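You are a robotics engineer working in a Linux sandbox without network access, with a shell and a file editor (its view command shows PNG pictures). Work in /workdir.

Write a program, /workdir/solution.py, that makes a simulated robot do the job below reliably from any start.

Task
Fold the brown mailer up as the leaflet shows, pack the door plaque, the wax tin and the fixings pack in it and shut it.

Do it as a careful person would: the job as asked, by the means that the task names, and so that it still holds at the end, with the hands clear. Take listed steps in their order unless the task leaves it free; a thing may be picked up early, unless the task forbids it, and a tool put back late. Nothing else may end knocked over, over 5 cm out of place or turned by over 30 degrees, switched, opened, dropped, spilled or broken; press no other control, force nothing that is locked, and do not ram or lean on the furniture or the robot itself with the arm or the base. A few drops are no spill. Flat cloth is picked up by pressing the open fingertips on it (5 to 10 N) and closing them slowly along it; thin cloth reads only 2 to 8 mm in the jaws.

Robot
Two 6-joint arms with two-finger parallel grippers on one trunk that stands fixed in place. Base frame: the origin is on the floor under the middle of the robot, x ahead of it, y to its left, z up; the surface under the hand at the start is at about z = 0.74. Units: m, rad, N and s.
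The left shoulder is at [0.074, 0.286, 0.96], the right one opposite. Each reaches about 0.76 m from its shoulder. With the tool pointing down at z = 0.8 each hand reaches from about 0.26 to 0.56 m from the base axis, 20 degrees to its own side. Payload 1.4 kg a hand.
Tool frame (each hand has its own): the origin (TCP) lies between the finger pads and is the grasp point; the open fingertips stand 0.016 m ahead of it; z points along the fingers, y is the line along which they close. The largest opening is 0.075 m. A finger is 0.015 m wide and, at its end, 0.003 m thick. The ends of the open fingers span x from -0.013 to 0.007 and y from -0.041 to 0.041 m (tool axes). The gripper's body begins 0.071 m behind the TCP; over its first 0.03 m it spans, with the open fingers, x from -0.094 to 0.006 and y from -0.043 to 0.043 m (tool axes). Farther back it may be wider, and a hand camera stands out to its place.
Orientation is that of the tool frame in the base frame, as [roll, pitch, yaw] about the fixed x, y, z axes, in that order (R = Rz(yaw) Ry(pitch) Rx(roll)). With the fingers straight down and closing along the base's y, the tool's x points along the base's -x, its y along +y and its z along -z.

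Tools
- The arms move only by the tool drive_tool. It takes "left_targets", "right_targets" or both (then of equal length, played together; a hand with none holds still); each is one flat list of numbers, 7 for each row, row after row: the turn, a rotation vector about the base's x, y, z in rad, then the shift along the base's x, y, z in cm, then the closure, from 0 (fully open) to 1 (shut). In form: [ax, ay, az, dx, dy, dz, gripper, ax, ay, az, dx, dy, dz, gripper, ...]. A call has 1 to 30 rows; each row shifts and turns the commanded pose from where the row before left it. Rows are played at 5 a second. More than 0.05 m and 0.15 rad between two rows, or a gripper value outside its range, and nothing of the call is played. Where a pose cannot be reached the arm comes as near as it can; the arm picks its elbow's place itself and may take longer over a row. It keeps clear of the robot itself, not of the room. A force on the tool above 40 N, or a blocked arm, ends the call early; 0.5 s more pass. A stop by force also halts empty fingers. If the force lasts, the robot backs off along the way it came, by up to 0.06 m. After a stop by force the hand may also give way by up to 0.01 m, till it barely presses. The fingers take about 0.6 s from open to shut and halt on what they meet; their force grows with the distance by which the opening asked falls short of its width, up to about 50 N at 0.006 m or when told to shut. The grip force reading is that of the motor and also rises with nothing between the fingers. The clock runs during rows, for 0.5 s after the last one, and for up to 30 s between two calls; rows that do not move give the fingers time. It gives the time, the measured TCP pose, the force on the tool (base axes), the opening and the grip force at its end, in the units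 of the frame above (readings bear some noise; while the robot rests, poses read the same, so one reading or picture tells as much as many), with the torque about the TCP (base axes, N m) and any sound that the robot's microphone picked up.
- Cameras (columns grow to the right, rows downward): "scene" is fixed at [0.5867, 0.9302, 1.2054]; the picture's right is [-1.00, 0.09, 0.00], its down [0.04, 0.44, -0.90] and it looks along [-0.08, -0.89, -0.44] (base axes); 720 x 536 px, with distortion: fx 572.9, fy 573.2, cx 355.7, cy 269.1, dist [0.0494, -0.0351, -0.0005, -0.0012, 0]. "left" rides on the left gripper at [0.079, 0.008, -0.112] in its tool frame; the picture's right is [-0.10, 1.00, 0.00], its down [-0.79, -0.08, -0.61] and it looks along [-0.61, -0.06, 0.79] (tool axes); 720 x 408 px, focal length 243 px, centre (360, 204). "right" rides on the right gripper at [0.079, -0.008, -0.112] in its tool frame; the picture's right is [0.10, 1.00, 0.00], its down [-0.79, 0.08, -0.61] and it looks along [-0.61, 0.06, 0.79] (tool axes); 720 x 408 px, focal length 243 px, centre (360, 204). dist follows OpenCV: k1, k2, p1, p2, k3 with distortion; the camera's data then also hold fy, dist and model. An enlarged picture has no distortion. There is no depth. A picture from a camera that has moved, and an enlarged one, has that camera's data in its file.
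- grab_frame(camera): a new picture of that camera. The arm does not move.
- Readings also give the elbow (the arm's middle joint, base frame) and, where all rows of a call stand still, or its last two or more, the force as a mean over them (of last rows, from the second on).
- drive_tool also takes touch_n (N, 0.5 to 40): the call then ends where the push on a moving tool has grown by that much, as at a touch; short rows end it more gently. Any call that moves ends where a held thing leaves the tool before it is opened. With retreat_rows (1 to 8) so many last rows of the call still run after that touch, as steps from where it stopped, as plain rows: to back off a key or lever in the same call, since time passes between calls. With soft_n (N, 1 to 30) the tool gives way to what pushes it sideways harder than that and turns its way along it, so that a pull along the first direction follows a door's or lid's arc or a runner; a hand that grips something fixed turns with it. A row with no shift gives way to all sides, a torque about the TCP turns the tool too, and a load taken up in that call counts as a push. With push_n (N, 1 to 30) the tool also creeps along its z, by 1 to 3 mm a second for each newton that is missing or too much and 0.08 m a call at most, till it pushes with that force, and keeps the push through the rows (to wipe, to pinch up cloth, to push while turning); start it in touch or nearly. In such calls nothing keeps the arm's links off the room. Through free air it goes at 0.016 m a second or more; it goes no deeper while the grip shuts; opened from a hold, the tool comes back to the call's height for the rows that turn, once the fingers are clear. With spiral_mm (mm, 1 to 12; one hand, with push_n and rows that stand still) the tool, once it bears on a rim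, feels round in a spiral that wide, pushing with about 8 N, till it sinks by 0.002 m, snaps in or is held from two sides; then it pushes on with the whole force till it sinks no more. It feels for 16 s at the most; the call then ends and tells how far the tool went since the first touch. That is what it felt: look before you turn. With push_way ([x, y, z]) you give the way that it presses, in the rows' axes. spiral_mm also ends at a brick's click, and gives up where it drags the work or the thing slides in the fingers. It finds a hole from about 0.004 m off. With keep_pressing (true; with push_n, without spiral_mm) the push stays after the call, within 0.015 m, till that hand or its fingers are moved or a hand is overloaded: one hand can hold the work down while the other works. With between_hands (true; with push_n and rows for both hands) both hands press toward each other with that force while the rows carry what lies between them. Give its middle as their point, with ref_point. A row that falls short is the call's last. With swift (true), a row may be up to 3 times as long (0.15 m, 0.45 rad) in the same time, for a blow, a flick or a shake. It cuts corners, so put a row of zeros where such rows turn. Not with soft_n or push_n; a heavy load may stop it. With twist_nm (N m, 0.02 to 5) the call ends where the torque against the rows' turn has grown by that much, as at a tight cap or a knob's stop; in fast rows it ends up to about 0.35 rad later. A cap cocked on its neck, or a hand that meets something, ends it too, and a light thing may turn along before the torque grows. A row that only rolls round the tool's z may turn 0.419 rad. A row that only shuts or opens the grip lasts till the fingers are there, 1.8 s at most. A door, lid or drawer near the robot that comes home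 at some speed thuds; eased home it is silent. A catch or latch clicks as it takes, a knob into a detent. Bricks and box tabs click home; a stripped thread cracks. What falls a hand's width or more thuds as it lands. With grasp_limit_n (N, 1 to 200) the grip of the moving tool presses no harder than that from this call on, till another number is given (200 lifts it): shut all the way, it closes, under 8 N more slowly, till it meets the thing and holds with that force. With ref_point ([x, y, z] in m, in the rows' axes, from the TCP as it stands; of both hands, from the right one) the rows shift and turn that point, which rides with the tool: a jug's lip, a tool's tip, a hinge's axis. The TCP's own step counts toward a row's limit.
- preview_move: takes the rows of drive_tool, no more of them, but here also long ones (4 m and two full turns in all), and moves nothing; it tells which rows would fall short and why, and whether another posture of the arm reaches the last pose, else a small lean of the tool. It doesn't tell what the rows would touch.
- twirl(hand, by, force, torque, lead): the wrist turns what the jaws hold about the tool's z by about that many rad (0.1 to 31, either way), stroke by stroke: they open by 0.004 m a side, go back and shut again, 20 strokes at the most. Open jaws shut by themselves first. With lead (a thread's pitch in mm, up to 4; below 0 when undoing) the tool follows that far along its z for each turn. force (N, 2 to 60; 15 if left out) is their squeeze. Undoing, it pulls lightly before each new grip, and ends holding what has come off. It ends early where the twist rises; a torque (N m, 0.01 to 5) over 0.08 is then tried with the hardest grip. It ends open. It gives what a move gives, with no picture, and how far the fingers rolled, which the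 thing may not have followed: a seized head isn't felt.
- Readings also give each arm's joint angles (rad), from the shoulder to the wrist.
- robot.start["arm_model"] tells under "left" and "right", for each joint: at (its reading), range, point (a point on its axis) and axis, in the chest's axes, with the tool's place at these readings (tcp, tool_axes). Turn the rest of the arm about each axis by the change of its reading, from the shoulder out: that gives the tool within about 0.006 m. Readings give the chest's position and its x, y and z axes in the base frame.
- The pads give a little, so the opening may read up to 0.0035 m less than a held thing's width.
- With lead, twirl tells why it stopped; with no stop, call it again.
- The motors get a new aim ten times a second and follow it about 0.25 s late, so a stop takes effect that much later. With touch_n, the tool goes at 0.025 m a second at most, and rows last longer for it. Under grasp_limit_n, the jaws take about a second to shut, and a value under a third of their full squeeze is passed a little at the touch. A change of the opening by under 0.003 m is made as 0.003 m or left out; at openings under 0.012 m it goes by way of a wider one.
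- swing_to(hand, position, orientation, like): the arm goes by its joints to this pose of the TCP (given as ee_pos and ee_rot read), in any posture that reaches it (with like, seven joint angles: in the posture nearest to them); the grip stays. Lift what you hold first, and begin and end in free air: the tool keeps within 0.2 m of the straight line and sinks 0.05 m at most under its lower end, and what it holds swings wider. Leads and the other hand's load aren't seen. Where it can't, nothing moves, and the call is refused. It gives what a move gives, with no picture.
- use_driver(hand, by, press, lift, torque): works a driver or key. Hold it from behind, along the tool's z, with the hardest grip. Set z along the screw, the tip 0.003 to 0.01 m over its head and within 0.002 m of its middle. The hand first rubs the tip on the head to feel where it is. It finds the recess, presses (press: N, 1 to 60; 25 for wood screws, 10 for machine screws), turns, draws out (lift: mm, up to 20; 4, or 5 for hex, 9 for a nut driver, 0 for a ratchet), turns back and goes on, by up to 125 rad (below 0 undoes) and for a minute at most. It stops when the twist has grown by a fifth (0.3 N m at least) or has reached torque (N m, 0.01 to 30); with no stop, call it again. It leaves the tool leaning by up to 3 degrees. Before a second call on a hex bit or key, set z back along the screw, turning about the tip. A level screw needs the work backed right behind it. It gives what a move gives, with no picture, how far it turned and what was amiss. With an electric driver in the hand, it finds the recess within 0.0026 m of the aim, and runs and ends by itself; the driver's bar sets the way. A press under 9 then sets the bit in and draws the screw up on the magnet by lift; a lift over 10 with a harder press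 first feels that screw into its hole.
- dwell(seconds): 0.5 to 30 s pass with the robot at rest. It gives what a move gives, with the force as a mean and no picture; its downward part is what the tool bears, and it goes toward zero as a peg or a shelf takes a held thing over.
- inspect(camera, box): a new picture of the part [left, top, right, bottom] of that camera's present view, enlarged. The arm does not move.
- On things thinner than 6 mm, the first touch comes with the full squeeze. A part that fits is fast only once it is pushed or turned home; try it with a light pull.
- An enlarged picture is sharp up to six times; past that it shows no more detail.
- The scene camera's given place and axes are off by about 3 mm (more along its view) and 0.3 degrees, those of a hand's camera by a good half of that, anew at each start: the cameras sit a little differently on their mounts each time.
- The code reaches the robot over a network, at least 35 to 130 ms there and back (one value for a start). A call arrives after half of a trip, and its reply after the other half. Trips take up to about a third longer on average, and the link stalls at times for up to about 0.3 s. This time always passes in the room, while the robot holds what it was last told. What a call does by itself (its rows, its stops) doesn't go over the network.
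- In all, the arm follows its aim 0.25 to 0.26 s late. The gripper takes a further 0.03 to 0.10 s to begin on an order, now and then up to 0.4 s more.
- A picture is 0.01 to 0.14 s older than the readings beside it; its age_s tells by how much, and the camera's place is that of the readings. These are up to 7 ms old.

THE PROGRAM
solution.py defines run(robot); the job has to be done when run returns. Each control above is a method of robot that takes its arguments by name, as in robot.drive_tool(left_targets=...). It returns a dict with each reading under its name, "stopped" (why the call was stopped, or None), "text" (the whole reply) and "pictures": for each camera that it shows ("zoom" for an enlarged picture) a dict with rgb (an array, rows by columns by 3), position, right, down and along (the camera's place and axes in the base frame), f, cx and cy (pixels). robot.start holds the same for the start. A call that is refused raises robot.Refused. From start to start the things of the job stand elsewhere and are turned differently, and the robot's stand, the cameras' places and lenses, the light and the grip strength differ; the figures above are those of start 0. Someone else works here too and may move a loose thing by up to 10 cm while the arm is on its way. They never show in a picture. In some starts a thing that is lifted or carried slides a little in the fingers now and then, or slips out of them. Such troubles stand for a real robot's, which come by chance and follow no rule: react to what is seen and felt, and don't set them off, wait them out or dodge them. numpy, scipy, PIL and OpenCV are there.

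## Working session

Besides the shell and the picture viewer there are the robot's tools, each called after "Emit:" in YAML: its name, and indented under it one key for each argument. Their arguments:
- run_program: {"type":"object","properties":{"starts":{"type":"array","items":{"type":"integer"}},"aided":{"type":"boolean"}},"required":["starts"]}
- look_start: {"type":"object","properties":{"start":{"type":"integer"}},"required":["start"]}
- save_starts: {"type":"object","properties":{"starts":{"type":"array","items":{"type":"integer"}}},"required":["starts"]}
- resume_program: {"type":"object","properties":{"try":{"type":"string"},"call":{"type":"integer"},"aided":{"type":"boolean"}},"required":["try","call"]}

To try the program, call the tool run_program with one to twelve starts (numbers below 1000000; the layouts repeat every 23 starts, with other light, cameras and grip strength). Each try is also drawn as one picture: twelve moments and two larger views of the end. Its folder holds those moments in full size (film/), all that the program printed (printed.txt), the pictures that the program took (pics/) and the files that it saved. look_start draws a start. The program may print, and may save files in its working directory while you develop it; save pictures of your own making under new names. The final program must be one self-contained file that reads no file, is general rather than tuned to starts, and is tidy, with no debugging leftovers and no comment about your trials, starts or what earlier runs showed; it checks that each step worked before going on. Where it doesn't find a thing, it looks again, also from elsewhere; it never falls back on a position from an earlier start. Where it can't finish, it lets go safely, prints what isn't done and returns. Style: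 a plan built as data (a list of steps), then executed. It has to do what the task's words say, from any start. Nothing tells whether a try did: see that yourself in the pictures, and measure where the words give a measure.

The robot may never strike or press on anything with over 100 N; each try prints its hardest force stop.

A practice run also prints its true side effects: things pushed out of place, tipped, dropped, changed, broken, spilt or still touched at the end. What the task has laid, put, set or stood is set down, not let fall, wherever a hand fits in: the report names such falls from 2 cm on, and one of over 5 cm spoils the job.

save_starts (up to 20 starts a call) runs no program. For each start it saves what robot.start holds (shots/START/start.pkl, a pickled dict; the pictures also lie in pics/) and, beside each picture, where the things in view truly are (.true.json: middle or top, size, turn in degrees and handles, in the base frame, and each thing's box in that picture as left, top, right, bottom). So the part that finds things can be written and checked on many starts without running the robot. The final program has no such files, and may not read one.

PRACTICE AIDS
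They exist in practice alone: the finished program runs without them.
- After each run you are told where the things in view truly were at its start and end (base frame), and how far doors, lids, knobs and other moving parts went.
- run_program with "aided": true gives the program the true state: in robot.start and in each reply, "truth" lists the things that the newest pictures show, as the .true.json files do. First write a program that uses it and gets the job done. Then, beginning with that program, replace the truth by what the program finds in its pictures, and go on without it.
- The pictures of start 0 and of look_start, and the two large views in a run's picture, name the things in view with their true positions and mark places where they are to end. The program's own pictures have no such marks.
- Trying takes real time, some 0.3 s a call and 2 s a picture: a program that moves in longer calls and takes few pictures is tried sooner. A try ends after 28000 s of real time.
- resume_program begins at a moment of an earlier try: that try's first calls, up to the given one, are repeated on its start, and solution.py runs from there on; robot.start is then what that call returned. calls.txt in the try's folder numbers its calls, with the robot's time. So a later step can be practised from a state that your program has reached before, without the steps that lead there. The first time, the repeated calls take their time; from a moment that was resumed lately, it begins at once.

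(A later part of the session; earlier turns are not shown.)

```bash
cd /workdir && sed -n 1,290p dev/steps.py
```

```text
HOME = {"left": np.array([0.30, 0.50, 0.97]), "right": np.array([0.32, -0.24, 0.97])}

BOARD = TABLE + 0.017
# Length and width of each thing, its place along the mailer and the hand's sideways lean there.
THINGS = {"door plaque": (0.100, 0.050, -57, 12), "wax tin": (0.050, 0.050, 4, 4), "fixings pack": (0.065, 0.042, 62, -8)}


def leaning(heading, lean, side):
    """Fingers that point down, lean toward a heading (rad) and sideways (degrees), and close across that heading."""
    ahead = turn(UP * heading)[:, 0]
    return turn(ahead * np.radians(side)) @ turn(cross(ahead, UP) * np.radians(lean)) @ frame(-UP, -ahead)


class Job:
    def __init__(self, robot):
        self.body = Body(robot)
        self.mailer = None

    def fly(self, hand, tip, axes, grip=1):
        self.body.obstacles = self.mailer.slabs()
        self.body.fly(hand, tip, axes, grip)

    def home(self, *hands):
        for hand in hands:
            out = unit((HOME[hand] - self.body.arms[hand].points[0]) * [1, 1, 0])
            self.fly(hand, HOME[hand], frame(0.2 * out - UP, -out))

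    def press(self, hand, point, axes, force=14, grip=1, above=0.02):
        """Pin the card to the table."""
        body, tip = self.body, self.mailer.at([*point, HALF_CARD])
        self.fly(hand, tip + UP * above, axes, grip)
        body.settle(hand, within=0.002)
        body.move(**{hand: [Way(tip + UP * 0.001, step=0.007), Way(force=-UP * force / 3), Way(force=-UP * force)]})

    def feel_table(self, hand):
        """Set the fingertips lightly on the table and tell where they read then."""
        arm = self.body.arms[hand]
        self.body.move(**{hand: [Way(np.r_[arm.pose(arm.aim)[0][:2], TABLE], step=0.004), Way(force=-UP * 2.5), Way()]})
        self.note("table", hand)
        return np.r_[arm.pose(arm.aim)[0][:2], arm.pose()[0][2]]

    def let_go(self, hand, way=(0, 0, 0.04)):
        arm = self.body.arms[hand]
        self.body.move(**{hand: [Way(force=np.zeros(3)), Way(arm.pose(arm.aim)[0] + way)]})

    def easy(self, hand, tip):
        """Tool axes that the arm takes at this place without strain: upright near by, leaning farther out."""
        out = (tip - self.body.arms[hand].points[0]) * [1, 1, 0]
        slant = np.interp(np.linalg.norm(out), [0.40, 0.48, 0.58, 0.66], [0, 0.25, 0.6, 0.95])
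        return frame(unit(out) * np.sin(slant) - UP * np.cos(slant), -out - UP * 0.1)

    def drag(self, hand, point, places, force=12):
        """Press a fingertip on the card and draw it through these places."""
        tip = self.mailer.at([*point, HALF_CARD])
        self.press(hand, point, self.easy(hand, tip), force=force)
        ways = []
        for place in places:
            place = np.r_[place[:2], tip[2]]
            pull = (unit(place - tip) * 0.45 - UP) * force
            ways += [Way(force=pull)] * (not ways) + [Way(place, self.easy(hand, place), force=pull, step=0.016)]
            tip = place
        self.body.move(**{hand: ways + [Way(force=-UP * force)]})
        self.note("dragged", hand)
        self.let_go(hand, (0, 0, 0.025))

    def shift(self, x, y):
        """Slide the flat blank without turning it; the card follows the finger only in part."""
        m = self.mailer
        way = np.r_[[x, y] - m.centre[:2], 0]
        way *= min(1.35, 0.17 / np.linalg.norm(way))
        point = np.array([-20, 30]) - (m.axes.T @ way)[:2] * 150
        self.drag("left", point, [m.at([*point, 0]) + way], force=12)

    def swivel(self, by):
        """Turn the flat blank by drawing its left wing round the point on which its weight lets it pivot."""
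        m = self.mailer
        point, pivot = ((-108, 243) if by > 0 else (-145, 205)), m.at([90, -40, 0])
        arm = m.at([*point, 0]) - pivot
        by = np.clip(by * 1.35, -12, 22)
        self.drag("left", point, [pivot + turn(UP * np.radians(a)) @ arm for a in np.linspace(0, by, 4)[1:]], force=8)

    def lay_out(self, x, y, yaw):
        for _ in range(20):
            self.look()
            m = self.mailer
            by = yaw - m.yaw
            goal = np.array([np.interp(m.yaw, [-60, -35], [0.35, x + 0.01]), np.interp(m.yaw, [-60, -35], [0.29, y])]) if abs(by) > 3 else np.array([x, y])
            off = np.linalg.norm(goal - m.centre[:2])
            if off > (0.045 if abs(by) > 3 else 0.008):
                self.shift(*goal)
            elif abs(by) > 3:
                self.swivel(by)
            else:
                return

    def raise_back(self):
        """Bend the flat lid up by the tuck's edge with the tip of an open finger, till its crease takes a set."""
        body, m = self.body, self.mailer
        out = m.along([0, 1, 0])
        axes = frame(-UP - 0.1 * out, m.along([-1, 0, 0]))
        across = axes[:, 1] * np.sign(axes[:, 1] @ out) * OPEN / 2

        def stance(part, effort=1.0, down=0.0):
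            back, lid, tuck, slant = [np.interp(part, [0, 1, 2], [0, *values]) for values in ((6, 1), (14, 32), (8, 8.5), (0.23, 0.26))]
            bent = m.bent({"back": back, "lid": lid, "tuck": tuck})
            force = bent.along([0, -1, slant], "tuck") * np.interp(part, [0.2, 1], [7, 10.5]) * effort - UP * down
            return Way(bent.at([-60, 336, -1.2], "tuck") - across, axes, force=np.r_[force, cross(across, force)],
                       step=np.interp(part, [0.04, 0.2, 0.6], [0.001, 0.003, 0.006]))

        self.press("right", (40, -25), m.tool(92, 36, -90), force=18)
        self.note("hold", "right")
        first = stance(0)
        self.fly("left", first.tip + out * 0.011 + UP * 0.016, axes, 0)
        body.settle("left")
        body.move(left=[Way(first.tip + out * 0.011, step=0.003), Way(force=-UP * 2), Way()])
        self.note("down", "left")
        body.move(left=[Way(first.tip, step=0.003)] + [stance(0, effort, 2.5) for effort in np.linspace(0, 1, 5)] + [Way()])
        self.note("in", "left")
        body.move(left=[stance(0, down=1.2), stance(0)] + [stance(part) for part in (0.04, 0.2, 0.6, 1)])
        self.note("yield", "left")
        body.move(left=[stance(part) for part in (1.5, 2)])
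        self.note("up", "left")
        body.take(body.robot.dwell(seconds=4))
        self.note("held", "left", "right")
        rest = stance(0.6, 0)
        body.move(left=[stance(1, 0.6), rest, Way(rest.tip + out * 0.02), Way(rest.tip + out * 0.02 + UP * 0.03)])
        self.look()
        self.note("free", "left")

    def stand_back(self):
        body, m = self.body, self.mailer

        def axes(angle):
            return m.tool(np.interp(angle, [10, 85], [-10, -35]), 26, -90)

        start = m.angles["back"]
        if m.at([0, 305, 0], "tuck")[2] < TABLE + 0.016:
            raise Trouble("the lid lies flat")
        self.fly("left", m.at([-107, 305, -12], "tuck"), axes(start))
        body.move(left=[Way(m.at([-72, 305, -12], "tuck"))])
        self.mailer = m.bent({"lid": 30, "tuck": 2})
        body.move(left=[Way(m.bent({"lid": 22}).at([-72, 305, -5], "tuck"), force=UP)] +
                  self.arc("back", "tuck", (-72, 305, -5), (15, 30, 45, 60, 75, 90), axes, 0.3, step=0.016))
        self.note("up", "left")
        body.take(body.robot.dwell(seconds=3))
        self.mailer = m.bent({"lid": 14})
        ways = self.arc("back", "tuck", (-72, 305, -5), (85, 65, 42), axes, 0, step=0.02)
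        body.move(left=ways + [Way(ways[-1].tip + m.along([-0.03, 0.02, 0]))])
        self.let_go("right")
        self.look()
        self.note("free", "left")

    def overfold(self, hand, wall, point, axes, top, clear=8):
        """Push a standing wall well past upright and hold it there, so that it springs back to nearly upright."""
        body, start = self.body, self.mailer.angles[wall]
        angles = np.linspace(start + 8, top, int((top - start) / 10) + 1)
        body.move(**{hand: self.arc(wall, wall, point, [start + 2], axes, 0) + self.arc(wall, wall, point, angles, axes, lambda angle: np.interp(angle, [135, 148], [0.3, 0.6]), step=0.008)})
        body.settle(hand, within=0.002)
        self.note("top", hand)
        body.take(body.robot.dwell(seconds=8))
        self.note("held", "left", "right")
        shot(self, "top")
        body.move(**{hand: self.arc(wall, wall, point, np.linspace(top - 10, 0.6 * top - clear, 4), axes, 0)})

    def fold_back(self):
        body, m = self.body, self.mailer

        def axes(angle):
            return m.tool(-70, np.interp(angle, [60, 150], [32, 70]), -80)

        self.press("right", (40, -48), m.tool(92, 33, -90), force=18)
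        start, point = m.angles["back"], (0, 130, -4)
        first = m.bent({"back": start - 8}).at(point, "back")
        self.fly("left", first + m.along([-0.02, 0.075, 0.025]), axes(start))
        body.move(left=[Way(first + m.along([-0.01, 0.04, 0.01]), step=0.02), Way(first)])
        self.note("behind", "left")
        self.overfold("left", "back", point, axes, 151)
        self.let_go("left", m.along([-0.01, 0.05, 0.04]))
        self.let_go("right", m.along([0, -0.03, 0.04]))
        self.look()
        self.note("free", "left")

    def crease_front(self, top=38):
        """Pin the front wall and swing the rest of the box up by its tuck, so that the front crease takes a set."""
        body, m = self.body, self.mailer

        def stance(angle, height=314, pull=1.0):
            reared = m.tipped((0, -66.4, 0), m.along([np.radians(angle), 0, 0]))
            axes = reared.axes @ m.axes.T @ turn(m.along([np.radians(m.angles["back"] + m.angles["lid"] - 90), 0, 0])) @ m.tool(0, 48, 0)
            return Way(reared.at([-5, height, 0], "tuck"), axes, force=reared.along(UP) * pull * np.interp(angle, [0, 14], [0, 2.8]))

        self.press("right", (40, -85), m.tool(92, 36, -90), force=14)
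        first = stance(0, 360)
        self.fly("left", first.tip, first.axes, 0.2)
        body.move(left=[stance(0), Way(grip=1)], options={"grasp_limit_n": 20})
        self.note("grasp", "left", "right")
        body.move(left=[stance(angle) for angle in np.linspace(0, top, 5)[1:]])
        body.take(body.robot.dwell(seconds=4))
        self.note("reared", "left", "right")
        shot(self, "reared", (0, 0, 100), 0.5)
        body.move(left=[stance(angle, pull=0.3) for angle in (top * 0.8, top * 0.6)])
        self.let_go("right", m.along([0, -0.05, 0.04]))
        body.move(left=[stance(angle, pull=0.2) for angle in np.linspace(top * 0.6, 0, 3)[1:]] + [Way(grip=0.4), stance(0, 365)])
        self.look()
        self.note("free", "left", "right")

    def stand_front(self):
        body, m, point = self.body, self.mailer, (55, -122, -4)

        def axes(angle):
            return m.tool(95, np.interp(angle, [60, 138], [29, 48]), 90)

        if m.angles["front"] < 10:
            raise Trouble("the front wall lies flat")
        self.press("left", (-40, 8), m.tool(15, 82, 15), force=22, above=0.03)
        self.note("hold", "left")
        self.fly("right", m.at([55, -152, 16]), axes(0))
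        low = self.feel_table("right") + UP * 0.006
        body.move(right=[Way(low, force=np.zeros(3)), Way(low + m.along([0, 0.03, 0]), step=0.008)])
        self.note("under", "right")
        self.overfold("right", "front", point, axes, 136)
        self.let_go("right", m.along([0, -0.05, 0.03]))
        self.let_go("left", m.along([-0.02, -0.01, 0.1]))
        self.look()
        self.note("free", "right")

    def arc(self, hinge, panel, point, angles, axes, moment, step=0.012):
        """Waypoints that keep the fingertips on a point of a panel while a crease folds through these angles."""
        parent, way, crease, _ = PANELS[hinge]
        ways = []
        for k, angle in enumerate(angles):
            m = self.mailer.bent({hinge: angle})
            tip = m.at(point, panel)
            swing = cross(m.along([way[1], -way[0], 0], parent), tip - m.at([way[0] * crease, way[1] * crease, 0], parent))
            ways.append(Way(tip, axes(angle) if callable(axes) else axes, force=swing * (moment(angle) if callable(moment) else moment) / (swing @ swing), step=step))
            ways[-1].fold = {hinge: angle}
        return ways

    def on_front(self, m, height=121, lift=0.0, press=0.0):
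        """The holding hand's waypoint on the front wall."""
        _, u, slant = self.holder
        upright = turn(m.along([np.radians(90 - m.angles["front"]), 0, 0]))
        tip = m.at([u, -height, 0], "front") + UP * lift + m.along([0, 0.133 - np.sqrt(0.133 ** 2 - lift ** 2), 0])
        return Way(tip, upright @ m.tool(90 - 90 * np.sign(slant), abs(slant), 0), force=-UP * press, step=0.014)

    def take_front(self, hand, u, slant):
        """Take the front wall by its top and stand it upright."""
        body, m, self.holder = self.body, self.mailer, (hand, u, slant)
        first = self.on_front(m, 165)
        self.fly(hand, first.tip, first.axes, 0.5)
        body.move(**{hand: [self.on_front(m)]})
        body.settle(hand, within=0.003)
        body.move(**{hand: [Way(grip=1)]}, options={"grasp_limit_n": 40})
        self.mailer = m.bent({"front": 87})
        body.move(**{hand: [self.on_front(self.mailer)]})
        self.note("grasp", hand)

    def slide(self, *places):
        """Slide the box by its front wall through these places."""
        m, ways = self.mailer, []
        for place in places:
            for part in (0.25, 0.5, 0.75, 1):
                x, y, yaw = np.array(place) * part + np.r_[m.centre[:2], m.yaw] * (1 - part)
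                ways.append(self.on_front(Mailer((x, y), yaw, m.angles)))
            m = Mailer(place[:2], place[2], m.angles)
        self.mailer = m
        self.body.move(**{self.holder[0]: ways})
        self.note("there", self.holder[0])

    def drop_front(self):
        hand = self.holder[0]
        self.body.move(**{hand: [self.on_front(self.mailer), Way(grip=0.5), Way(), self.on_front(self.mailer, 170)]})
        self.look()
        self.note("free", hand)

    def raise_side(self, side):
        """Tip the box up by its front wall, slip a finger under the side and push that up."""
        body, m, sign, holder = self.body, self.mailer, SIDES[side], self.holder[0]
        wall, panel, point = side + " outer", side + " inner", (sign * 238, -30, -4)

        def axes(angle):
            return m.tool(90 + sign * np.interp(angle, [0, 90], [78, 85]), np.interp(angle, [0, 90], [30, 42]), sign * 90)

        under = m.at([sign * 238, -30, 9])
        self.fly(side, under + m.along([sign * 0.05, -0.005, 0.015]), axes(0))
        body.move(**{holder: [self.on_front(m, lift=0.025), self.on_front(m, lift=0.05)]})
        body.move(**{side: [Way(under + m.along([sign * 0.03, 0, 0.002])), Way(under)]})
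        self.note("under", side, holder)
```

```bash
cd /workdir && sed -n 290,560p dev/steps.py
```

```text
        self.note("under", side, holder)
        shot(self, "under", size=0.6)
        body.move(**{holder: [self.on_front(m, lift=0.025), self.on_front(m), self.on_front(m, press=5)],
                     side: self.arc(wall, panel, point, (5, 8, 10), axes, 0.1)})
        self.note("down", side, holder)
        body.move(**{side: self.arc(wall, panel, point, np.linspace(20, 88, 6), axes, 0.2, step=0.014)})
        body.take(body.robot.dwell(seconds=6))
        self.note("up", side, holder)
        shot(self, "up", size=0.6)
        ways = self.arc(wall, panel, point, (75, 60, 42), axes, 0, step=0.016)
        body.move(**{side: ways + [Way(ways[-1].tip + m.along([sign * 0.04, 0, 0]))]})
        self.look()
        self.note("free", side)

    def astride(self, side, u, w, grip=None, force=0, dip=90, v=10, lean=35):
        m, sign = self.mailer, SIDES[side]
        axes = turn(m.along([np.radians(lean), 0, 0])) @ m.tool(90 + 90 * sign, dip, sign * 90)
        return Way(m.at([sign * u, v, w]), axes, grip, -UP * force, step=0.009)

    def roll_over(self, side, gap=0.056):
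        """Push the inner wall over the top with one finger and straddle the side."""
        body, m, sign = self.body, self.mailer, SIDES[side]
        wall, panel, out = side + " outer", side + " inner", m.along([sign, 0, 0])

        def stance(fold, moment=0.2):
            bent = m.bent({wall: min(90 + fold, 90), side + " top": max(fold, 0)})
            axes = self.astride(side, 0, 0, dip=np.interp(fold, [-45, 0, 80], [42, 62, 90]), lean=np.interp(fold, [0, 80], [28, 35])).axes
            across = axes[:, 1] * np.sign(axes[:, 1] @ out) * gap / 2
            force = bent.along(UP, panel) * moment / np.interp(fold, [0, 10], [0.124, 0.051])
            return Way(bent.at([sign * 232, 5, -4], panel) + across, axes, force=np.r_[force, cross(-across, force)], step=0.01)

        start = m.angles[wall] - 90
        first = stance(start - 8, 0)
        self.fly(side, first.tip + out * 0.045, first.axes, grip_for(gap))
        body.move(**{side: [first] + [stance(fold) for fold in np.linspace(start + 5, 0, 4)]})
        self.note("upright", side)
        body.move(**{side: [stance(fold) for fold in (10, 25, 40, 55, 70, 82)]})
        self.note("82", side)
        body.move(**{side: [self.astride(side, *way) for way in ((87, 70, None, 3), (86, 50, None, 3), (86, 30, None, 1), (95, 29, grip_for(0.032)))]},
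                  options={"grasp_limit_n": 200})
        self.note("32", side)

    def seat_tabs(self, side):
        """Pinch the doubled wall so that its tabs stand over their slots, ease the pinch, and press them in with the palm."""
        body = self.body
        for attempt in range(5):
            body.heard = ""
            body.move(**{side: [self.astride(side, 105, 28, 1), Way(), Way()]}, options={"grasp_limit_n": 200})
            body.wait(1)
            self.note("shut", side)
            if body.arms[side].gap > 0.0105:
                body.move(**{side: [self.astride(side, 102, 24, grip_for(0.02))]})
                continue
            body.move(**{side: [Way()] * 3}, options={"grasp_limit_n": 3})
            body.move(**{side: [self.astride(side, 105, w, force=force) for w, force in ((19, 0), (14, 3), (13, 8), (13, 12 + attempt))]})
            for _ in range(3):
                body.wait(2)
                self.note("palm", side)
                if "click" in body.heard:
                    return body.move(**{side: [self.astride(side, 105, 22)]})
            body.move(**{side: [self.astride(side, 105, 28, grip_for(0.014))]})
        raise Trouble(f"the {side} tabs do not click")

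    def leave_side(self, side):
        self.body.move(**{side: [Way(grip=grip_for(0.04)), Way(), self.astride(side, 105, 100, v=-40)]})
        self.look()
        self.note("free", side)

    def fold_ear(self, side, wall, early, late, top=128):
        body, m, sign = self.body, self.mailer, SIDES[side]
        ear = f"{side} {wall} ear"

        def stance(angle, moment=0.1):
            upright = np.interp(angle, [30, 100], [m.angles[wall], 84])
            self.mailer = m.bent({wall: upright})
            point = (sign * 151, (1 if wall == "back" else -1) * np.interp(angle, [30, 120], [92, 82]), -4)
            axes = m.tool(*np.add(early, np.subtract(late, early) * max(angle, 0) / top))
            way = self.arc(ear, ear, point, [angle], axes, moment, step=0.009)[0]
            self.mailer = m
            return way

        start = m.angles[ear]
        first = stance(start, 0)
        behind = -unit(m.along(UP, ear) * [1, 1, 0])
        self.fly(side, first.tip + behind * 0.036 + UP * 0.008, first.axes)
        body.move(**{side: [Way(first.tip + behind * 0.015)]})
        body.settle(side, within=0.002)
        self.note("behind", side)
        body.move(**{side: [first] + [stance(angle) for angle in np.linspace(start + 10, 80, 5)]})
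        self.note("half", side)
        body.move(**{side: [stance(angle) for angle in np.linspace(95, top, 4)]})
        body.take(body.robot.dwell(seconds=6))
        self.note("top", side)
        shot(self, ear)
        ways = [stance(angle, 0) for angle in np.linspace(top - 15, 70, 4)]
        body.move(**{side: ways + [Way(ways[-1].tip - ways[-1].axes[:, 2] * 0.03)]})
        self.look()
        self.note("free", side)

    def right_back(self):
        """Hook a finger over the tuck and draw the back wall upright."""
        body, m = self.body, self.mailer

        def stance(angle, height=312):
            return Way(m.bent({"back": angle}).at([-50, height, -14], "tuck"), m.tool(78, np.interp(angle, [55, 95], [56, 68]), 0), step=0.02)

        start = m.angles["back"] - 3
        first = stance(start, 355)
        self.fly("left", first.tip, first.axes)
        body.move(left=[stance(angle) for angle in np.linspace(start, 94, 4)])
        self.note("drawn", "left")
        body.move(left=[stance(82), stance(74), stance(74, 360)])
        self.look()
        self.note("free", "left")

    def grasp_of(self, name, centre, heading):
        """The hand's attitude on a thing: as nearly as it reaches the one that it needs in the box."""
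        arm, (length, width, _, side) = self.body.arms["right"], THINGS[name]
        headings = heading + np.arange(0, 6.2, np.pi if length > width else np.pi / 6)
        choices = [(abs(lean - 28) + 2 * abs(tilt - side / 2), way, lean, tilt) for way in headings
                   for lean in (28, 20, 12, 4, -4, -10) for tilt in (side / 2, -6, 6)]
        self.body.obstacles = []
        for _, way, lean, tilt in sorted(choices):
            axes = leaning(way, lean, tilt)
            found = [arm.reach(centre + UP * rise, axes) for rise in (0, 0.05)]
            joints = np.array([q for q, _ in found])
            if (max(miss for _, miss in found) < 0.001 and np.minimum(joints - arm.low, arm.high - joints).min() > 0.12
                    and joints[:, 2].min() > 0.55 and self.body.clearance("right", joints, OPEN)[:, 2:].min() > 0.012):
                log("grasp", name, round(np.degrees(way)), lean, tilt, np.round(joints[0], 2))
                return axes
        raise Trouble(f"the {name} is out of reach")

    def pick(self, name):
        body, arm, width = self.body, self.body.arms["right"], THINGS[name][1]
        centre, heading = self.find(name)
        for _ in range(5):
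            axes, expected = self.grasp_of(name, centre, heading), centre
            self.fly("right", centre + UP * 0.045, axes, grip_for(width + 0.022))
            body.move(right=[Way(centre + UP * 0.022, step=0.008)])
            body.settle("right")
            centre, heading = self.find(name)
            if np.linalg.norm(centre - expected) < 0.006:
                break
            body.move(right=[Way(expected + UP * 0.05)])
        body.move(right=[Way(centre + UP * 0.002, step=0.007), Way(centre - UP * 0.004, step=0.003), Way(force=-UP * 2), Way()])
        self.note("board", "right")
        body.move(right=[Way(np.r_[centre[:2], arm.pose()[0][2] + 0.002], force=np.zeros(3)), Way(grip=1)], options={"grasp_limit_n": 14})
        body.wait(0.5)
        self.note("grasp", "right")
        if abs(arm.gap - width) > 0.007:
            raise Trouble(f"the {name} is not in the hand")
        body.move(right=[Way(centre + UP * 0.05)], options={"holding": True})

    def put(self, name):
        body, m, (_, width, u, side) = self.body, self.mailer, THINGS[name]
        axes = leaning(np.radians(m.yaw + 90), 28, side)

        def above(w):
            return m.at([u, 2, w])

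        self.fly("right", above(125), axes)
        body.move(right=[Way(above(90))], options={"holding": True})
        body.settle("right", within=0.002)
        self.note("over", "right")
        body.move(right=[Way(above(16)), Way(above(5), step=0.004), Way(force=-UP * 3), Way()], options={"holding": True})
        self.note("down", "right")
        body.move(right=[Way(grip=grip_for(width + 0.008), force=np.zeros(3)), Way(), Way(above(30)), Way(above(110), step=0.016)])
        self.note("free", "right")

    def fold_wing(self, side, gap=0.062):
        """Sweep a wing round with one finger while the other comes behind the lid, then squeeze it well over."""
        body, m, sign, wing = self.body, self.mailer, SIDES[side], side + " wing"
        axes = m.tool(180, 12, 0) if side == "right" else m.tool(0, 40, 180)

        def stance(out, ahead, height, push=(0, 0), gap=gap):
            across = m.along([0, 0, gap / 2], "lid")
            force = m.along([sign * push[0], 0, push[1]], "lid")
            return Way(m.at([sign * (97 + out), 139.5 + height, ahead], "lid") - across, axes, grip_for(gap), np.r_[force, cross(across, force)], 0.009)

        first = stance(50, -20, 58)
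        self.fly(side, first.tip, axes, first.grip)
        body.settle(side, within=0.002)
        self.note("behind", side)
        for angle, radius, height, give in ((0, 50, 58, 0), (20, 50, 58, 8), (45, 50, 58, 11), (70, 50, 58, 11), (90, 47, 62, 6), (115, 48, 66, 0), (135, 55, 70, 0)):
            c, s = np.cos(np.radians(angle)), np.sin(np.radians(angle))
            body.move(**{side: [stance(radius * c + 3 * s, radius * s - 3 * c + give, height, np.array([-s, c]) * 160 / radius * min(1, angle / 20))]})
            self.note(str(angle), side)
        body.move(**{side: [stance(-48, 34, 70, gap=0.046), stance(-52, 26, 70, gap=0.029), Way()]})
        self.note("squeezed", side)
        body.wait(6)
        self.note("held", side)
        shot(self, wing, (0, 40, 110), 0.4)
        body.move(**{side: [stance(-36, 27, 68, gap=0.034), stance(-15, 32, 66, gap=0.044), stance(25, 34, 64, gap=0.048)]})
        self.look()
        self.note("free", side)

    def crease_tuck(self, top=104):
        """Take the tuck by its end and roll it over."""
        body, m = self.body, self.mailer

        def stance(angle, u=74, moment=0.0):
            bent = m.bent({"tuck": angle})
            axes = turn(m.along([np.radians(m.angles["back"] + m.angles["lid"] + angle - 90), 0, 0])) @ m.tool(180, 10, 0)
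            return Way(bent.at([u, 300, 0], "tuck"), axes, force=np.r_[0, 0, 0, m.along([moment, 0, 0])])

        start = m.angles["tuck"]
        first = stance(start, 120)
        self.fly("right", first.tip, first.axes, 0.45)
        body.move(right=[stance(start)])
        body.settle("right", within=0.002)
        body.move(right=[Way(grip=1)], options={"grasp_limit_n": 40})
        self.note("grasp", "right")
        for angle in np.linspace(start + 20, top, 5):
            body.move(right=[stance(angle, moment=0.26)])
            self.note(f"{angle:.0f}", "right")
        body.wait(5)
        self.note("held", "right")
        shot(self, "tuck", (0, 20, 130), 0.4)
        body.move(right=[stance(80), stance(58), Way(grip=0.65), Way(), stance(58, 125)])
        self.look()
        self.note("free", "right")

    def back_stop(self, gap=0.06):
        """Stand one finger on the table behind the back wall and the other against that wall's top."""
        body, m = self.body, self.mailer
        axes = m.tool(191, 32, 90)
        foot = -axes[:, 1] * np.sign(axes[2, 1]) * (gap / 2 + 0.002)
        self.fly("right", m.at([40, 95, 20]) - foot, axes, grip_for(gap))
        body.move(right=[Way(m.at([18, 90, 7]) - foot)])
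        body.settle("right", within=0.002)
        body.move(right=[Way(m.at([18, 81, 6]) - foot, step=0.004), Way(m.at([18, 81, -1.5]) - foot, step=0.004)] +
                  [Way(force=np.r_[-UP * force, cross(foot, -UP * force)]) for force in (3, 10)])
        self.look()
        self.note("stop", "right")

    def shut_lid(self):
        """Fold the tuck between the fingertips, one on it and one on the lid, lead it in behind the front wall and press the lid down."""
        body, m = self.body, self.mailer

        def attitude(dip):
            axes = m.tool(90, dip, 90)
            return axes, axes[:, 1] * np.sign(axes[:, 1] @ m.along([0, 1, 0]))

        def pinching(lid, tuck, dip, push=0.0):
            bent, (axes, across) = m.bent({"lid": lid, "tuck": tuck}), attitude(dip)
            near, normal = bent.at([0, 309, -2], "tuck"), bent.along(UP, "lid")
            gap = min((bent.at([0, 269, -2], "lid") - near) @ normal / (across @ normal) + np.interp(tuck, [60, 115], [0.025, 0.002]), 0.07)
            return Way(near + across * gap / 2, axes, grip_for(gap), bent.along([0, -push, push / 4], "lid"), 0.008)

        def pressing(lid, dip, gap, along, down):
            bent, (axes, across) = m.bent({"lid": lid}), attitude(dip)
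            force = bent.along([0, -along, down], "lid")
            return Way(bent.at([0, 227, -2], "lid") - across * gap / 2, axes, grip_for(gap), np.r_[force, cross(across * gap / 2, force) * (along < 4)], 0.008)

        lid, tuck = m.angles["lid"], m.angles["tuck"]
        first = pinching(lid, tuck, 80)
        self.fly("left", first.tip + UP * 0.03, first.axes, first.grip)
        body.settle("left", within=0.002)
        for way in ((lid, tuck, 80), (18, 78, 83, 3), (28, 96, 84, 5), (37, 110, 80, 7), (45, 120, 73, 8), (54, 120, 66, 8)):
            body.move(left=[pinching(*way)])
            self.note(str(way[:2]), "left")
        for way in ((62, 61, 0.045, 7, 2), (70, 59, 0.045, 7, 3), (76, 64, 0.046, 5, 3), (80, 76, 0.05, 3, 4), (84, 86, 0.058, 1, 5), (90, 86, 0.062, 0, 6), (90, 86, 0.062, 0, 11)):
            body.move(left=[pressing(*way)])
            self.note(str(way[:2]), "left")
        body.wait(8)
        self.note("home", "left", "right")
        self.let_go("left", UP * 0.06)
        self.let_go("right", m.along([0.02, 0.02, 0.02]))
        body.wait(3)
        self.look()
        self.note("free", "left")
```

```bash
cd /workdir && cat dev/dbg.py dev/vis1.py dev/cal0.py dev/aid.py dev/x.py
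```

```text
import pickle, time, os
LOG=open('log.txt','w')
def log(*a):
    print(*[np.round(x,1) if isinstance(x,np.ndarray) else x for x in a],file=LOG,flush=True)
np.set_printoptions(suppress=True,linewidth=200)
def Rz(a): return turn(UP*a)
class Spy:
    """wraps the robot: counts calls, keeps the truth"""
    def __init__(s,robot):
        s.r=robot; s.start=robot.start; s.Refused=robot.Refused; s.T={}; s.n=0; s.note(robot.start); s.k=0; s.fresh=set()
    def note(s,r):
        s.fresh=set()
        for t in r.get('truth',[]): s.T[t['name'].replace('brown mailer ','')]=t; s.fresh.add(t['name'].replace('brown mailer ',''))
    def __getattr__(s,name):
        def f(**kw):
            r=getattr(s.r,name)(**kw); s.n+=1; s.note(r)
            if name in('drive_tool','swing_to','preview_move','dwell'):
                txt=' '.join(l for l in r['text'].split('\n') if not l.startswith(('left_','right_','chest','clock')) and 'joints allow' not in l)
                if txt: log(f'   !#{s.n}',txt,[k for k in r if not k.startswith(('left_','right_','chest','clock','text','truth','pictures','stopped')) and 'allow' not in k],r['stopped'])
            return r
        return f
    def box(s):
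        m=s.T['brown mailer']; a=np.radians(m['yaw'])
        for p,q in(('right outer wall','left outer wall'),):
            if p in s.fresh and q in s.fresh:
                d=np.array(s.T[p]['pivot'])-s.T[q]['pivot']; a=np.arctan2(d[1],d[0])
        return np.array(m['centre'][:2]+[TABLE]),Rz(a)
    def ang(s):
        return ' '.join(f"{''.join(w[0] for w in n.split()) if n!='lid' else n}{'' if n in s.fresh else '?'}={t['now']:.0f}" for n,t in s.T.items() if 'now' in t and abs(t['now'])>0.7)
def state(b,tag,*hands):
    s=b.robot; c,B=s.box(); m=s.T['brown mailer']
    txt=' '.join(l for l in b.reply['text'].split('\n') if not l.startswith(('left_','right_','chest','clock')) and 'joints allow' not in l)
    out=[f"#{s.n} t{b.reply['clock']} {tag}"]
    for h in hands:
        a=b.arms[h]; out+=[h[0],B.T@(a.pose()[0]-c)*1000,'e',B.T@(a.pose()[0]-a.pose(a.aim)[0])*1000,'F',np.round(B.T@a.felt).astype(int)]+(['gap',round(a.gap*1000,1)] if a.gap>.001 else [])
    log(*out,'|',s.ang(),'|',m['centre'],m['yaw'],f"tilt{m['tilt']}" if m['tilt'] else '',f'MISS {b.worst*1000:.0f}' if getattr(b,'worst',0)>.002 else ''); b.worst=0
def zoom(b,name,P=None,size=0.42):
    s=b.robot; c=b.scene; P=s.box()[0]+[0,0,.04] if P is None else P
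    d=np.array(P)-c['position']; z=d@c['along']; x=d@c['right']/z*c['f']+c['cx']; y=d@c['down']/z*c['f']+c['cy']; w=size/z*c['f']/2
    r=s.inspect(camera='scene',box=[int(max(0,x-w)),int(max(0,y-w*.75)),int(min(720,x+w)),int(min(536,y+w*.75))]); p=r['pictures']['zoom']
    s.k+=1; im=p['rgb'][:,:,::-1].copy(); cv2.putText(im,f'{s.n} {name}',(5,25),0,.8,(0,0,255),2); cv2.imwrite(f'z{s.k:02d}.jpg',im)
def snap(b,hand,name=''):
    s=b.robot; p=s.grab_frame(camera=hand)['pictures'][hand]
    s.k+=1; im=p['rgb'][:,:,::-1].copy(); cv2.putText(im,f'{s.n} {name}',(5,25),0,.8,(0,0,255),2); cv2.imwrite(f'z{s.k:02d}.jpg',im); return p
def freeze(o):
    if type(o).__module__=='<run_path>': return ('@',type(o).__name__,{k:freeze(v) for k,v in o.__dict__.items() if k!='robot'})
    if type(o) is dict: return {k:freeze(v) for k,v in o.items()}
    if type(o) is list: return [freeze(v) for v in o]
    return o
def thaw(o):
    if type(o) is tuple and len(o)==3 and type(o[0]) is str and o[0]=='@':
        c=globals()[o[1]]; x=c.__new__(c); x.__dict__.update({k:thaw(v) for k,v in o[2].items()}); return x
    if type(o) is dict: return {k:thaw(v) for k,v in o.items()}
    if type(o) is list: return [thaw(v) for v in o]
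    return o
def save(b):
    s=b.robot; pickle.dump((freeze(b),s.T,s.n),open(f'state{s.n}.pkl','wb')); log('SAVED',s.n)
def load(robot,path):
    d,T,n=pickle.load(open('/workdir/runs/'+path,'rb'))
    b=thaw(d); b.robot=Spy(robot); b.robot.T={**T,**b.robot.T}; b.robot.n=n
    for a in b.arms.values():
        a.force=np.r_[a.force,0,0,0][:6]
        if not hasattr(a,'drift'): a.drift=a.lean.copy(); a.haste=2
    return b
REC=[]
def record(b,tracks):
    for h in tracks:
        a=b.arms[h]; REC.append(dict(h=h,n=b.robot.n,sent=a.sent,q=a.q,aim=a.aim,lean=a.lean.copy(),force=a.force,trim=a.trim.copy(),w=a.weight(a.q),band=a.band(a.q),rows=len(tracks[h])))
    pickle.dump(REC,open('rec.pkl','wb'))
HALF=[(0,-128.5),(6,-130.3),(10,-134.5),(11,-139.5),(104.9,-139.5),(104.9,-137.5),(142,-135),(167.5,-122),(167.5,-74),(163,-69.5),(163,-68),(181.3,-68),(181.3,-64),(259.5,-61),(259.5,-47),(263,-45),(263,-26),(259.5,-24),(259.5,24),(263,26),(263,45),(259.5,47),(259.5,61),(181.3,64),(181.3,68),(163,68),(163,69.5),(167.5,74),(167.5,122),(142,135),(104.9,137.5),(104.9,140),(97,141),(110,144),(120,149),(131,158),(140,168),(151,181),(161.5,197),(161.5,240),(97,263),(97,269),(92.5,269),(92.5,316),(90,326),(83,333),(73,336),(0,336)]
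OUTLINE=np.array(HALF+[(-u,v) for u,v in HALF[-2:0:-1]])/1000
def samples(poly,step=.005):
    P=[];N=[]
    for a,b in zip(poly,np.roll(poly,-1,0)):
        L=np.linalg.norm(b-a)
        if L<.007: continue
        n=max(1,int((L-.004)/step)); d=(b-a)/L
        for k in range(n): P.append(a+d*(.002+(L-.004)*(k+.5)/n));N.append([d[1],-d[0]])
    return np.array(P),np.array(N)
def warm(rgb):
    f=cv2.GaussianBlur(rgb.astype('f4'),(0,0),.7); return (f[...,0]-f[...,2])/(f.sum(-1)+30),f.mean(-1)
def look(im,xy): return cv2.remap(im,xy[...,0].astype('f4'),xy[...,1].astype('f4'),cv2.INTER_LINEAR,borderMode=cv2.BORDER_CONSTANT,borderValue=np.nan)
P2,N2=samples(OUTLINE)
def project(P,c,C,pic):
    d=(P-c)@C; z=np.maximum(d[...,2],1e-3); x=d[...,0]/z;y=d[...,1]/z
    return np.stack([x*pic['f']+pic['cx']-.5,y*pic['f']+pic['cy']-.5],-1),d[...,2]
def calibrate(b,h,c0,B):
    arm=b.arms[h]; obs=[]
    N=np.c_[N2,0*N2[:,0]]@B.T;P0=np.c_[P2,0*N2[:,0]]@B.T+c0
    def res(e):
        r=[e/arm.PRIOR]
        for q,sag,c,C,Wt in obs:
            c1,C1=arm.camera(q,e,sag); r.append(Wt@np.r_[c1-c,turn_of(C1@C.T)])
        return np.concatenate(r)
    sg=1 if h=='left' else -1
    for u,v,z,pitch,side,roll in[(40,0,170,0,0,0),(60,0,110,.1,.2,-1.2),(80,60,100,.5,-.3,-.8),(0,60,90,.6,.3,.3),(60,-30,100,.3,-.2,1.3),(150,-20,80,0,.3,.5),(30,-40,70,.1,-.3,0)]:
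        t=c0+B@[-sg*u/1000,v/1000,z/1000]; rad=unit((t-arm.points[0])*[1,1,0])
        R=turn(np.cross(rad,UP)*pitch)@turn(rad*side)@Rz(roll)@frame(-UP,-rad)
        b.fly(h,t,R,1); b.move(**{h:[Way()]})
        pic=b.robot.grab_frame(camera=h)['pictures'][h]; w,gray=warm(pic['rgb']); q=arm.q; sag=FLEX*arm.weight(q)
        c_,C_=arm.camera(q); x=np.zeros(6); pose=lambda x:(c_+x[:3],turn(x[3:])@C_)
        for rad in((50,40,30,20,12,6,3,3) if len(obs)<2 else (25,18,12,6,3,3)):
            c,C=pose(x);P=P0.copy();P[:,2]+=np.where(((c-P)*N).sum(1)>0,.0005,.003)
            a,z=project(P,c,C,pic);t=project(P+np.cross(N,UP)*.001,c,C,pic)[0]-a;t/=np.linalg.norm(t,axis=1)[:,None]+1e-9;n=t[:,::-1]*[1,-1]
            n*=np.sign(((project(P+N*.001,c,C,pic)[0]-a)*n).sum(1))[:,None]
            s=np.arange(-rad-2,rad+2.1,.5);xy=np.clip(a[:,None]+n[:,None]*s[:,None],-9,2000);v=look(w,xy);g=look(gray,xy)
            d=np.nan_to_num(v[:,:-8]-v[:,8:])*(np.nan_to_num(g[:,8:])>62);k=d.argmax(1);ok=(d.max(1)>.07)&(z>.03)
            d2=np.nan_to_num(v[:,2:-6]-v[:,6:-2]);k=np.where(abs(np.arange(d.shape[1])-k[:,None])<=3,d2,-1).argmax(1)
            tg=(a+n*s[4:-4][k][:,None])[ok]
            fit=least_squares(lambda x:np.r_[((project(P[ok],*pose(x),pic)[0]-tg)*n[ok]).sum(1),x/([.02]*3+[.1]*3)],x,loss='cauchy',f_scale=rad/4,x_scale=.01,max_nfev=15); x=fit.x
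        c,C=pose(x); tip,_,pts,ax=arm.pose(q); J=np.vstack([cross(ax,c-pts).T,ax.T])
        cov=np.linalg.inv(fit.jac.T@fit.jac)*4+J@J.T*.002**2+np.diag([.0004]*3+[.001]*3)**2
        obs.append((q,sag,c,C,np.linalg.cholesky(np.linalg.inv(cov)).T))
        before=arm.pose()[0]
        arm.error=least_squares(res,arm.error,loss='soft_l1',f_scale=2,x_scale=arm.PRIOR,max_nfev=15).x
        0 and log(h,ok.sum(),(abs(fit.fun[:-6])<1.5).sum(),'change',(arm.pose()[0]-before)*1000)
    log(h,np.round(arm.error*1000))
def park(b,h):
    sg=1 if h=='left' else -1
    b.fly(**{h:(np.array([.33,sg*.36,.93]),frame([.2,0,-1],[-1,0,0]),1)},floor=.9)
def tool(B,z,x): return frame(B@np.array(z,float),B@np.array(x,float))
SHORT={'front wall':'front','back wall':'back','lid':'lid'}
def pname(n):
    for p in PANELS:
        if p!='base' and all(w in n.split() for w in p.split()) and len(n.split())<=len(p.split())+1 and (p not in('front','back','lid') or n in SHORT): return p
def truth(j):
    s=j.body.robot; t=s.T['brown mailer']; ang=dict(j.mailer.angles) if j.mailer else dict.fromkeys(PANELS,0.)
    for n in s.fresh:
        if 'now' in s.T[n]:
            p=pname(n)
            if p: ang[p]=s.T[n]['now']
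            else: log('unknown',n)
    yaw=t['yaw']
    if {'right outer wall','left outer wall'}<=s.fresh:
        d=np.array(s.T['right outer wall']['pivot'])-s.T['left outer wall']['pivot']; yaw=np.degrees(np.arctan2(d[1],d[0]))
    return Mailer(t['centre'],yaw,ang)
RECORD=[False]
def pack_pic(p): return {**{k:v for k,v in p.items() if k!='rgb'},'jpg':cv2.imencode('.jpg',p['rgb'],[1,97,cv2.IMWRITE_JPEG_SAMPLING_FACTOR,cv2.IMWRITE_JPEG_SAMPLING_FACTOR_444])[1]}
def scene_box(j,P):
    c=j.body.scene; d=P-c['position']; z=d@c['along']; xy=np.c_[d@c['right']/z*c['f']+c['cx'],d@c['down']/z*c['f']+c['cy']]
    return [int(v) for v in np.r_[np.maximum(xy.min(0)-22,0),np.minimum(xy.max(0)+22,[720,536])]]
def _look(j,*a,**k):
    import sys
    was=j.mailer; j.mailer=m=truth(j)
    if RECORD[0]:
        b=j.body; s=b.robot; P=np.vstack([m.at(np.c_[np.array(o),np.zeros(len(o))],p) for p,(_,_,_,o) in PANELS.items()])
        pics={'zoom':s.inspect(camera='scene',box=scene_box(j,P))['pictures']['zoom']}; j.mailer=truth(j)
        if any(abs(v)>4 for v in m.angles.values()):
          for h in HANDS:
            c,C=b.arms[h].camera(); d=(m.at([0,0,40])-c)@C
            if d[2]>.5*np.linalg.norm(d): pics[h]=s.grab_frame(camera=h)['pictures'][h]; j.mailer=truth(j)
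        m=j.mailer
        pickle.dump(dict(tag=sys._getframe(1).f_code.co_name,pics={k:pack_pic(p) for k,p in pics.items()},T=s.T,m=(m.centre,m.yaw,m.angles),was=was and (was.centre,was.yaw,was.angles),
            arms={h:dict(q=a.q,error=a.error,gap=a.gap,cam=a.camera()) for h,a in b.arms.items()}),open(f'look{s.n:04d}.pkl','wb'))
def abbr(p): return ''.join(w[0] for w in p.split()).upper() if ' ' in p else p
def _note(j,tag,*hands):
    b=j.body; s=b.robot; m=truth(j); B=m.axes; out=[f"#{s.n} t{b.reply['clock']:.0f} {tag}"]; fr={pname(n) for n in s.fresh}
    for h in hands:
        a=b.arms[h]; p=a.pose()[0]; I=lambda v:str(np.round(v).astype(int).tolist()).replace(' ','')
        out+=[h[0].upper()+I(B.T@(p-m.centre)*1000),'e'+I(B.T@(p-a.pose(a.aim)[0])*1000),'F'+I(B.T@a.felt)]+([f"gap{a.gap*1000:.1f}/{b.reply[h+'_grasp_force']:.0f}N"] if a.gap>.001 else [])
    t=s.T['brown mailer']
    log(*out,'|',' '.join(f"{abbr(p)}={v:.0f}" for p,v in m.angles.items() if abs(v)>.7 and p in fr and not(m.angles['right inner']>95 and m.angles['left inner']>95 and abs(v-{'outer':90,'top':81,'inner':98.5,'ear':90}.get(p.split()[-1],999))<2)),f"| {m.centre[0]*1000:.0f},{m.centre[1]*1000:.0f},{m.yaw:.1f}",f"tilt{t['tilt']}" if t['tilt'] else '',f'MISS {b.worst*1000:.0f}' if getattr(b,'worst',0)>.002 else ''); b.worst=0
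def _note2(j,tag,*hands):
    _note(j,tag,*hands)
    if tag=='free': keep(j,False)
Job.look=_look; Job.note=_note2
def begin(robot):
    j=Job(Spy(robot)); j.body.scene={k:v for k,v in robot.start['pictures']['scene'].items() if k!='rgb'}; j.body.reply=robot.start; j.look(); return j
def shot(j,name,P=(0,0,50),size=.42): RECORD[0] or zoom(j.body,name,truth(j).at(P),size)
def keep(j,say=True):
    s=j.body.robot; j.body.reply={k:v for k,v in j.body.reply.items() if k!='pictures'}; pickle.dump((freeze(j),s.T,s.n),open(f'state{s.n}.pkl','wb')); say and log('SAVED',s.n)
def resume(robot,path):
    d,T,n=pickle.load(open('/workdir/runs/'+path,'rb')); j=thaw(d); s=j.body.robot=Spy(robot); s.T={**T,**s.T}; s.n=n
    for a in j.body.arms.values(): a.skews=cross(np.eye(3),a.axes[:,None])
    return j
def cal(j,h): m=j.mailer; calibrate(j.body,h,m.centre-UP*.0015,m.axes)
def found(robot):
    import glob
    for f in sorted(glob.glob('/workdir/runs/*/state*.pkl'),reverse=True)[:1500]:
        try: r=pickle.load(open(f,'rb'))[0][2]['body'][2]['reply']
        except Exception: continue
        if abs(r['clock']-robot.start['clock'])<.6 and np.allclose(r['left_ee_pos']+r['right_ee_pos'],robot.start['left_ee_pos']+robot.start['right_ee_pos'],atol=.004):
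            j=resume(robot,f[14:]); j.body.worst=0; j.body.obstacles=[]; log('FROM',f[14:]); return j,f[14:]
def _find(j,name):
    p=j.body.robot.grab_frame(camera='right')['pictures']['right']; a=j.body.arms['right']
    pickle.dump(dict(name=name,pic=pack_pic(p),T=j.body.robot.T,fresh=j.body.robot.fresh,q=a.q,error=a.error,gap=a.gap,cam=a.camera()),open(f'find{j.body.robot.n:04d}.pkl','wb'))
    t=j.body.robot.T[name]; return np.array(t['centre']),np.radians(t['yaw'])
Job.find=_find
def things(j):
    m=truth(j)
    for n in THINGS:
        t=j.body.robot.T[n]; log('  ',n,'' if n in j.body.robot.fresh else '?',m.axes.T@(np.array(t['centre'])-m.centre)*1000,round(t['yaw']-m.yaw),t['tilt'])
_found=found
def found(robot):
    r=_found(robot)
    if r is None: log('NOT FOUND',robot.start['clock'],robot.start['left_ee_pos'],robot.start['right_ee_pos'])
    return r
def walls(j):
    j.raise_back(); j.stand_back(); j.fold_back(); keep(j); j.crease_front(); j.stand_front(); keep(j)
def ears(j):
    j.home('right'); j.take_front('left',-70,77); j.slide((.39,.31,-40),(.385,.31,-88)); j.drop_front(); j.let_go('left',(0,.05,.03)); keep(j)
    j.press('right',(70,-5),j.mailer.tool(160,42,90),force=18); j.note('hold','right')
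    j.fold_ear('left','back',(20,45,230),(22,50,215))
    j.fold_ear('left','front',(28,25,-65),(14,35,-85))
    j.let_go('right',j.mailer.along([.1,0,.08])); keep(j)
    j.press('left',(-40,-10),j.mailer.tool(20,65,0),force=16); j.note('hold','left')
    j.fold_ear('right','back',(188,21,-62),(166,37,-52))
    j.fold_ear('right','front',(180,29,-50),(195,28,-58))
    j.let_go('left',(0,.03,.12)); j.note('end'); keep(j)
def sides(j):
    j.take_front('left',-45,77); j.slide((.385,.35,-87)); j.raise_side('right'); j.home('right'); j.slide((.385,.145,-90)); j.drop_front(); j.let_go('left',(0,.15,.04)); keep(j)
    j.take_front('right',45,-68); j.raise_side('left'); keep(j); j.right_back(); keep(j)
def rolls(j):
    b=j.body
    j.roll_over('left'); j.seat_tabs('left'); b.move(left=[Way(),Way()],options={'grasp_limit_n':40}); j.drop_front()
    j.roll_over('right'); j.seat_tabs('right'); j.leave_side('right'); j.home('right'); j.leave_side('left'); j.home('left')
def packing(j):
    for n in THINGS: j.pick(n); j.put(n)
    snap(j.body,'right'); things(j)
def closing(j):
    j.look(); j.take_front('right',45,-68); j.slide((.385,.145,-88)); j.fold_wing('left')
    j.home('left'); j.drop_front(); j.home('right'); j.take_front('left',-55,48); j.fold_wing('right'); j.crease_tuck()
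    j.slide((.378,.14,-97)); j.drop_front(); j.back_stop(); keep(j); j.shut_lid(); j.home('left','right'); j.look(); j.note('end')
def run(robot):
    RECORD[0]=True
    j=begin(robot); j.home('right')
    try:
        for h in HANDS: cal(j,h); j.home(h)
        for f in (lambda j:j.lay_out(.405,.19,-25),walls,ears,sides,rolls,packing,closing): log('==',f.__name__); f(j); keep(j)
    except Trouble as e: log('TROUBLE',e)
```

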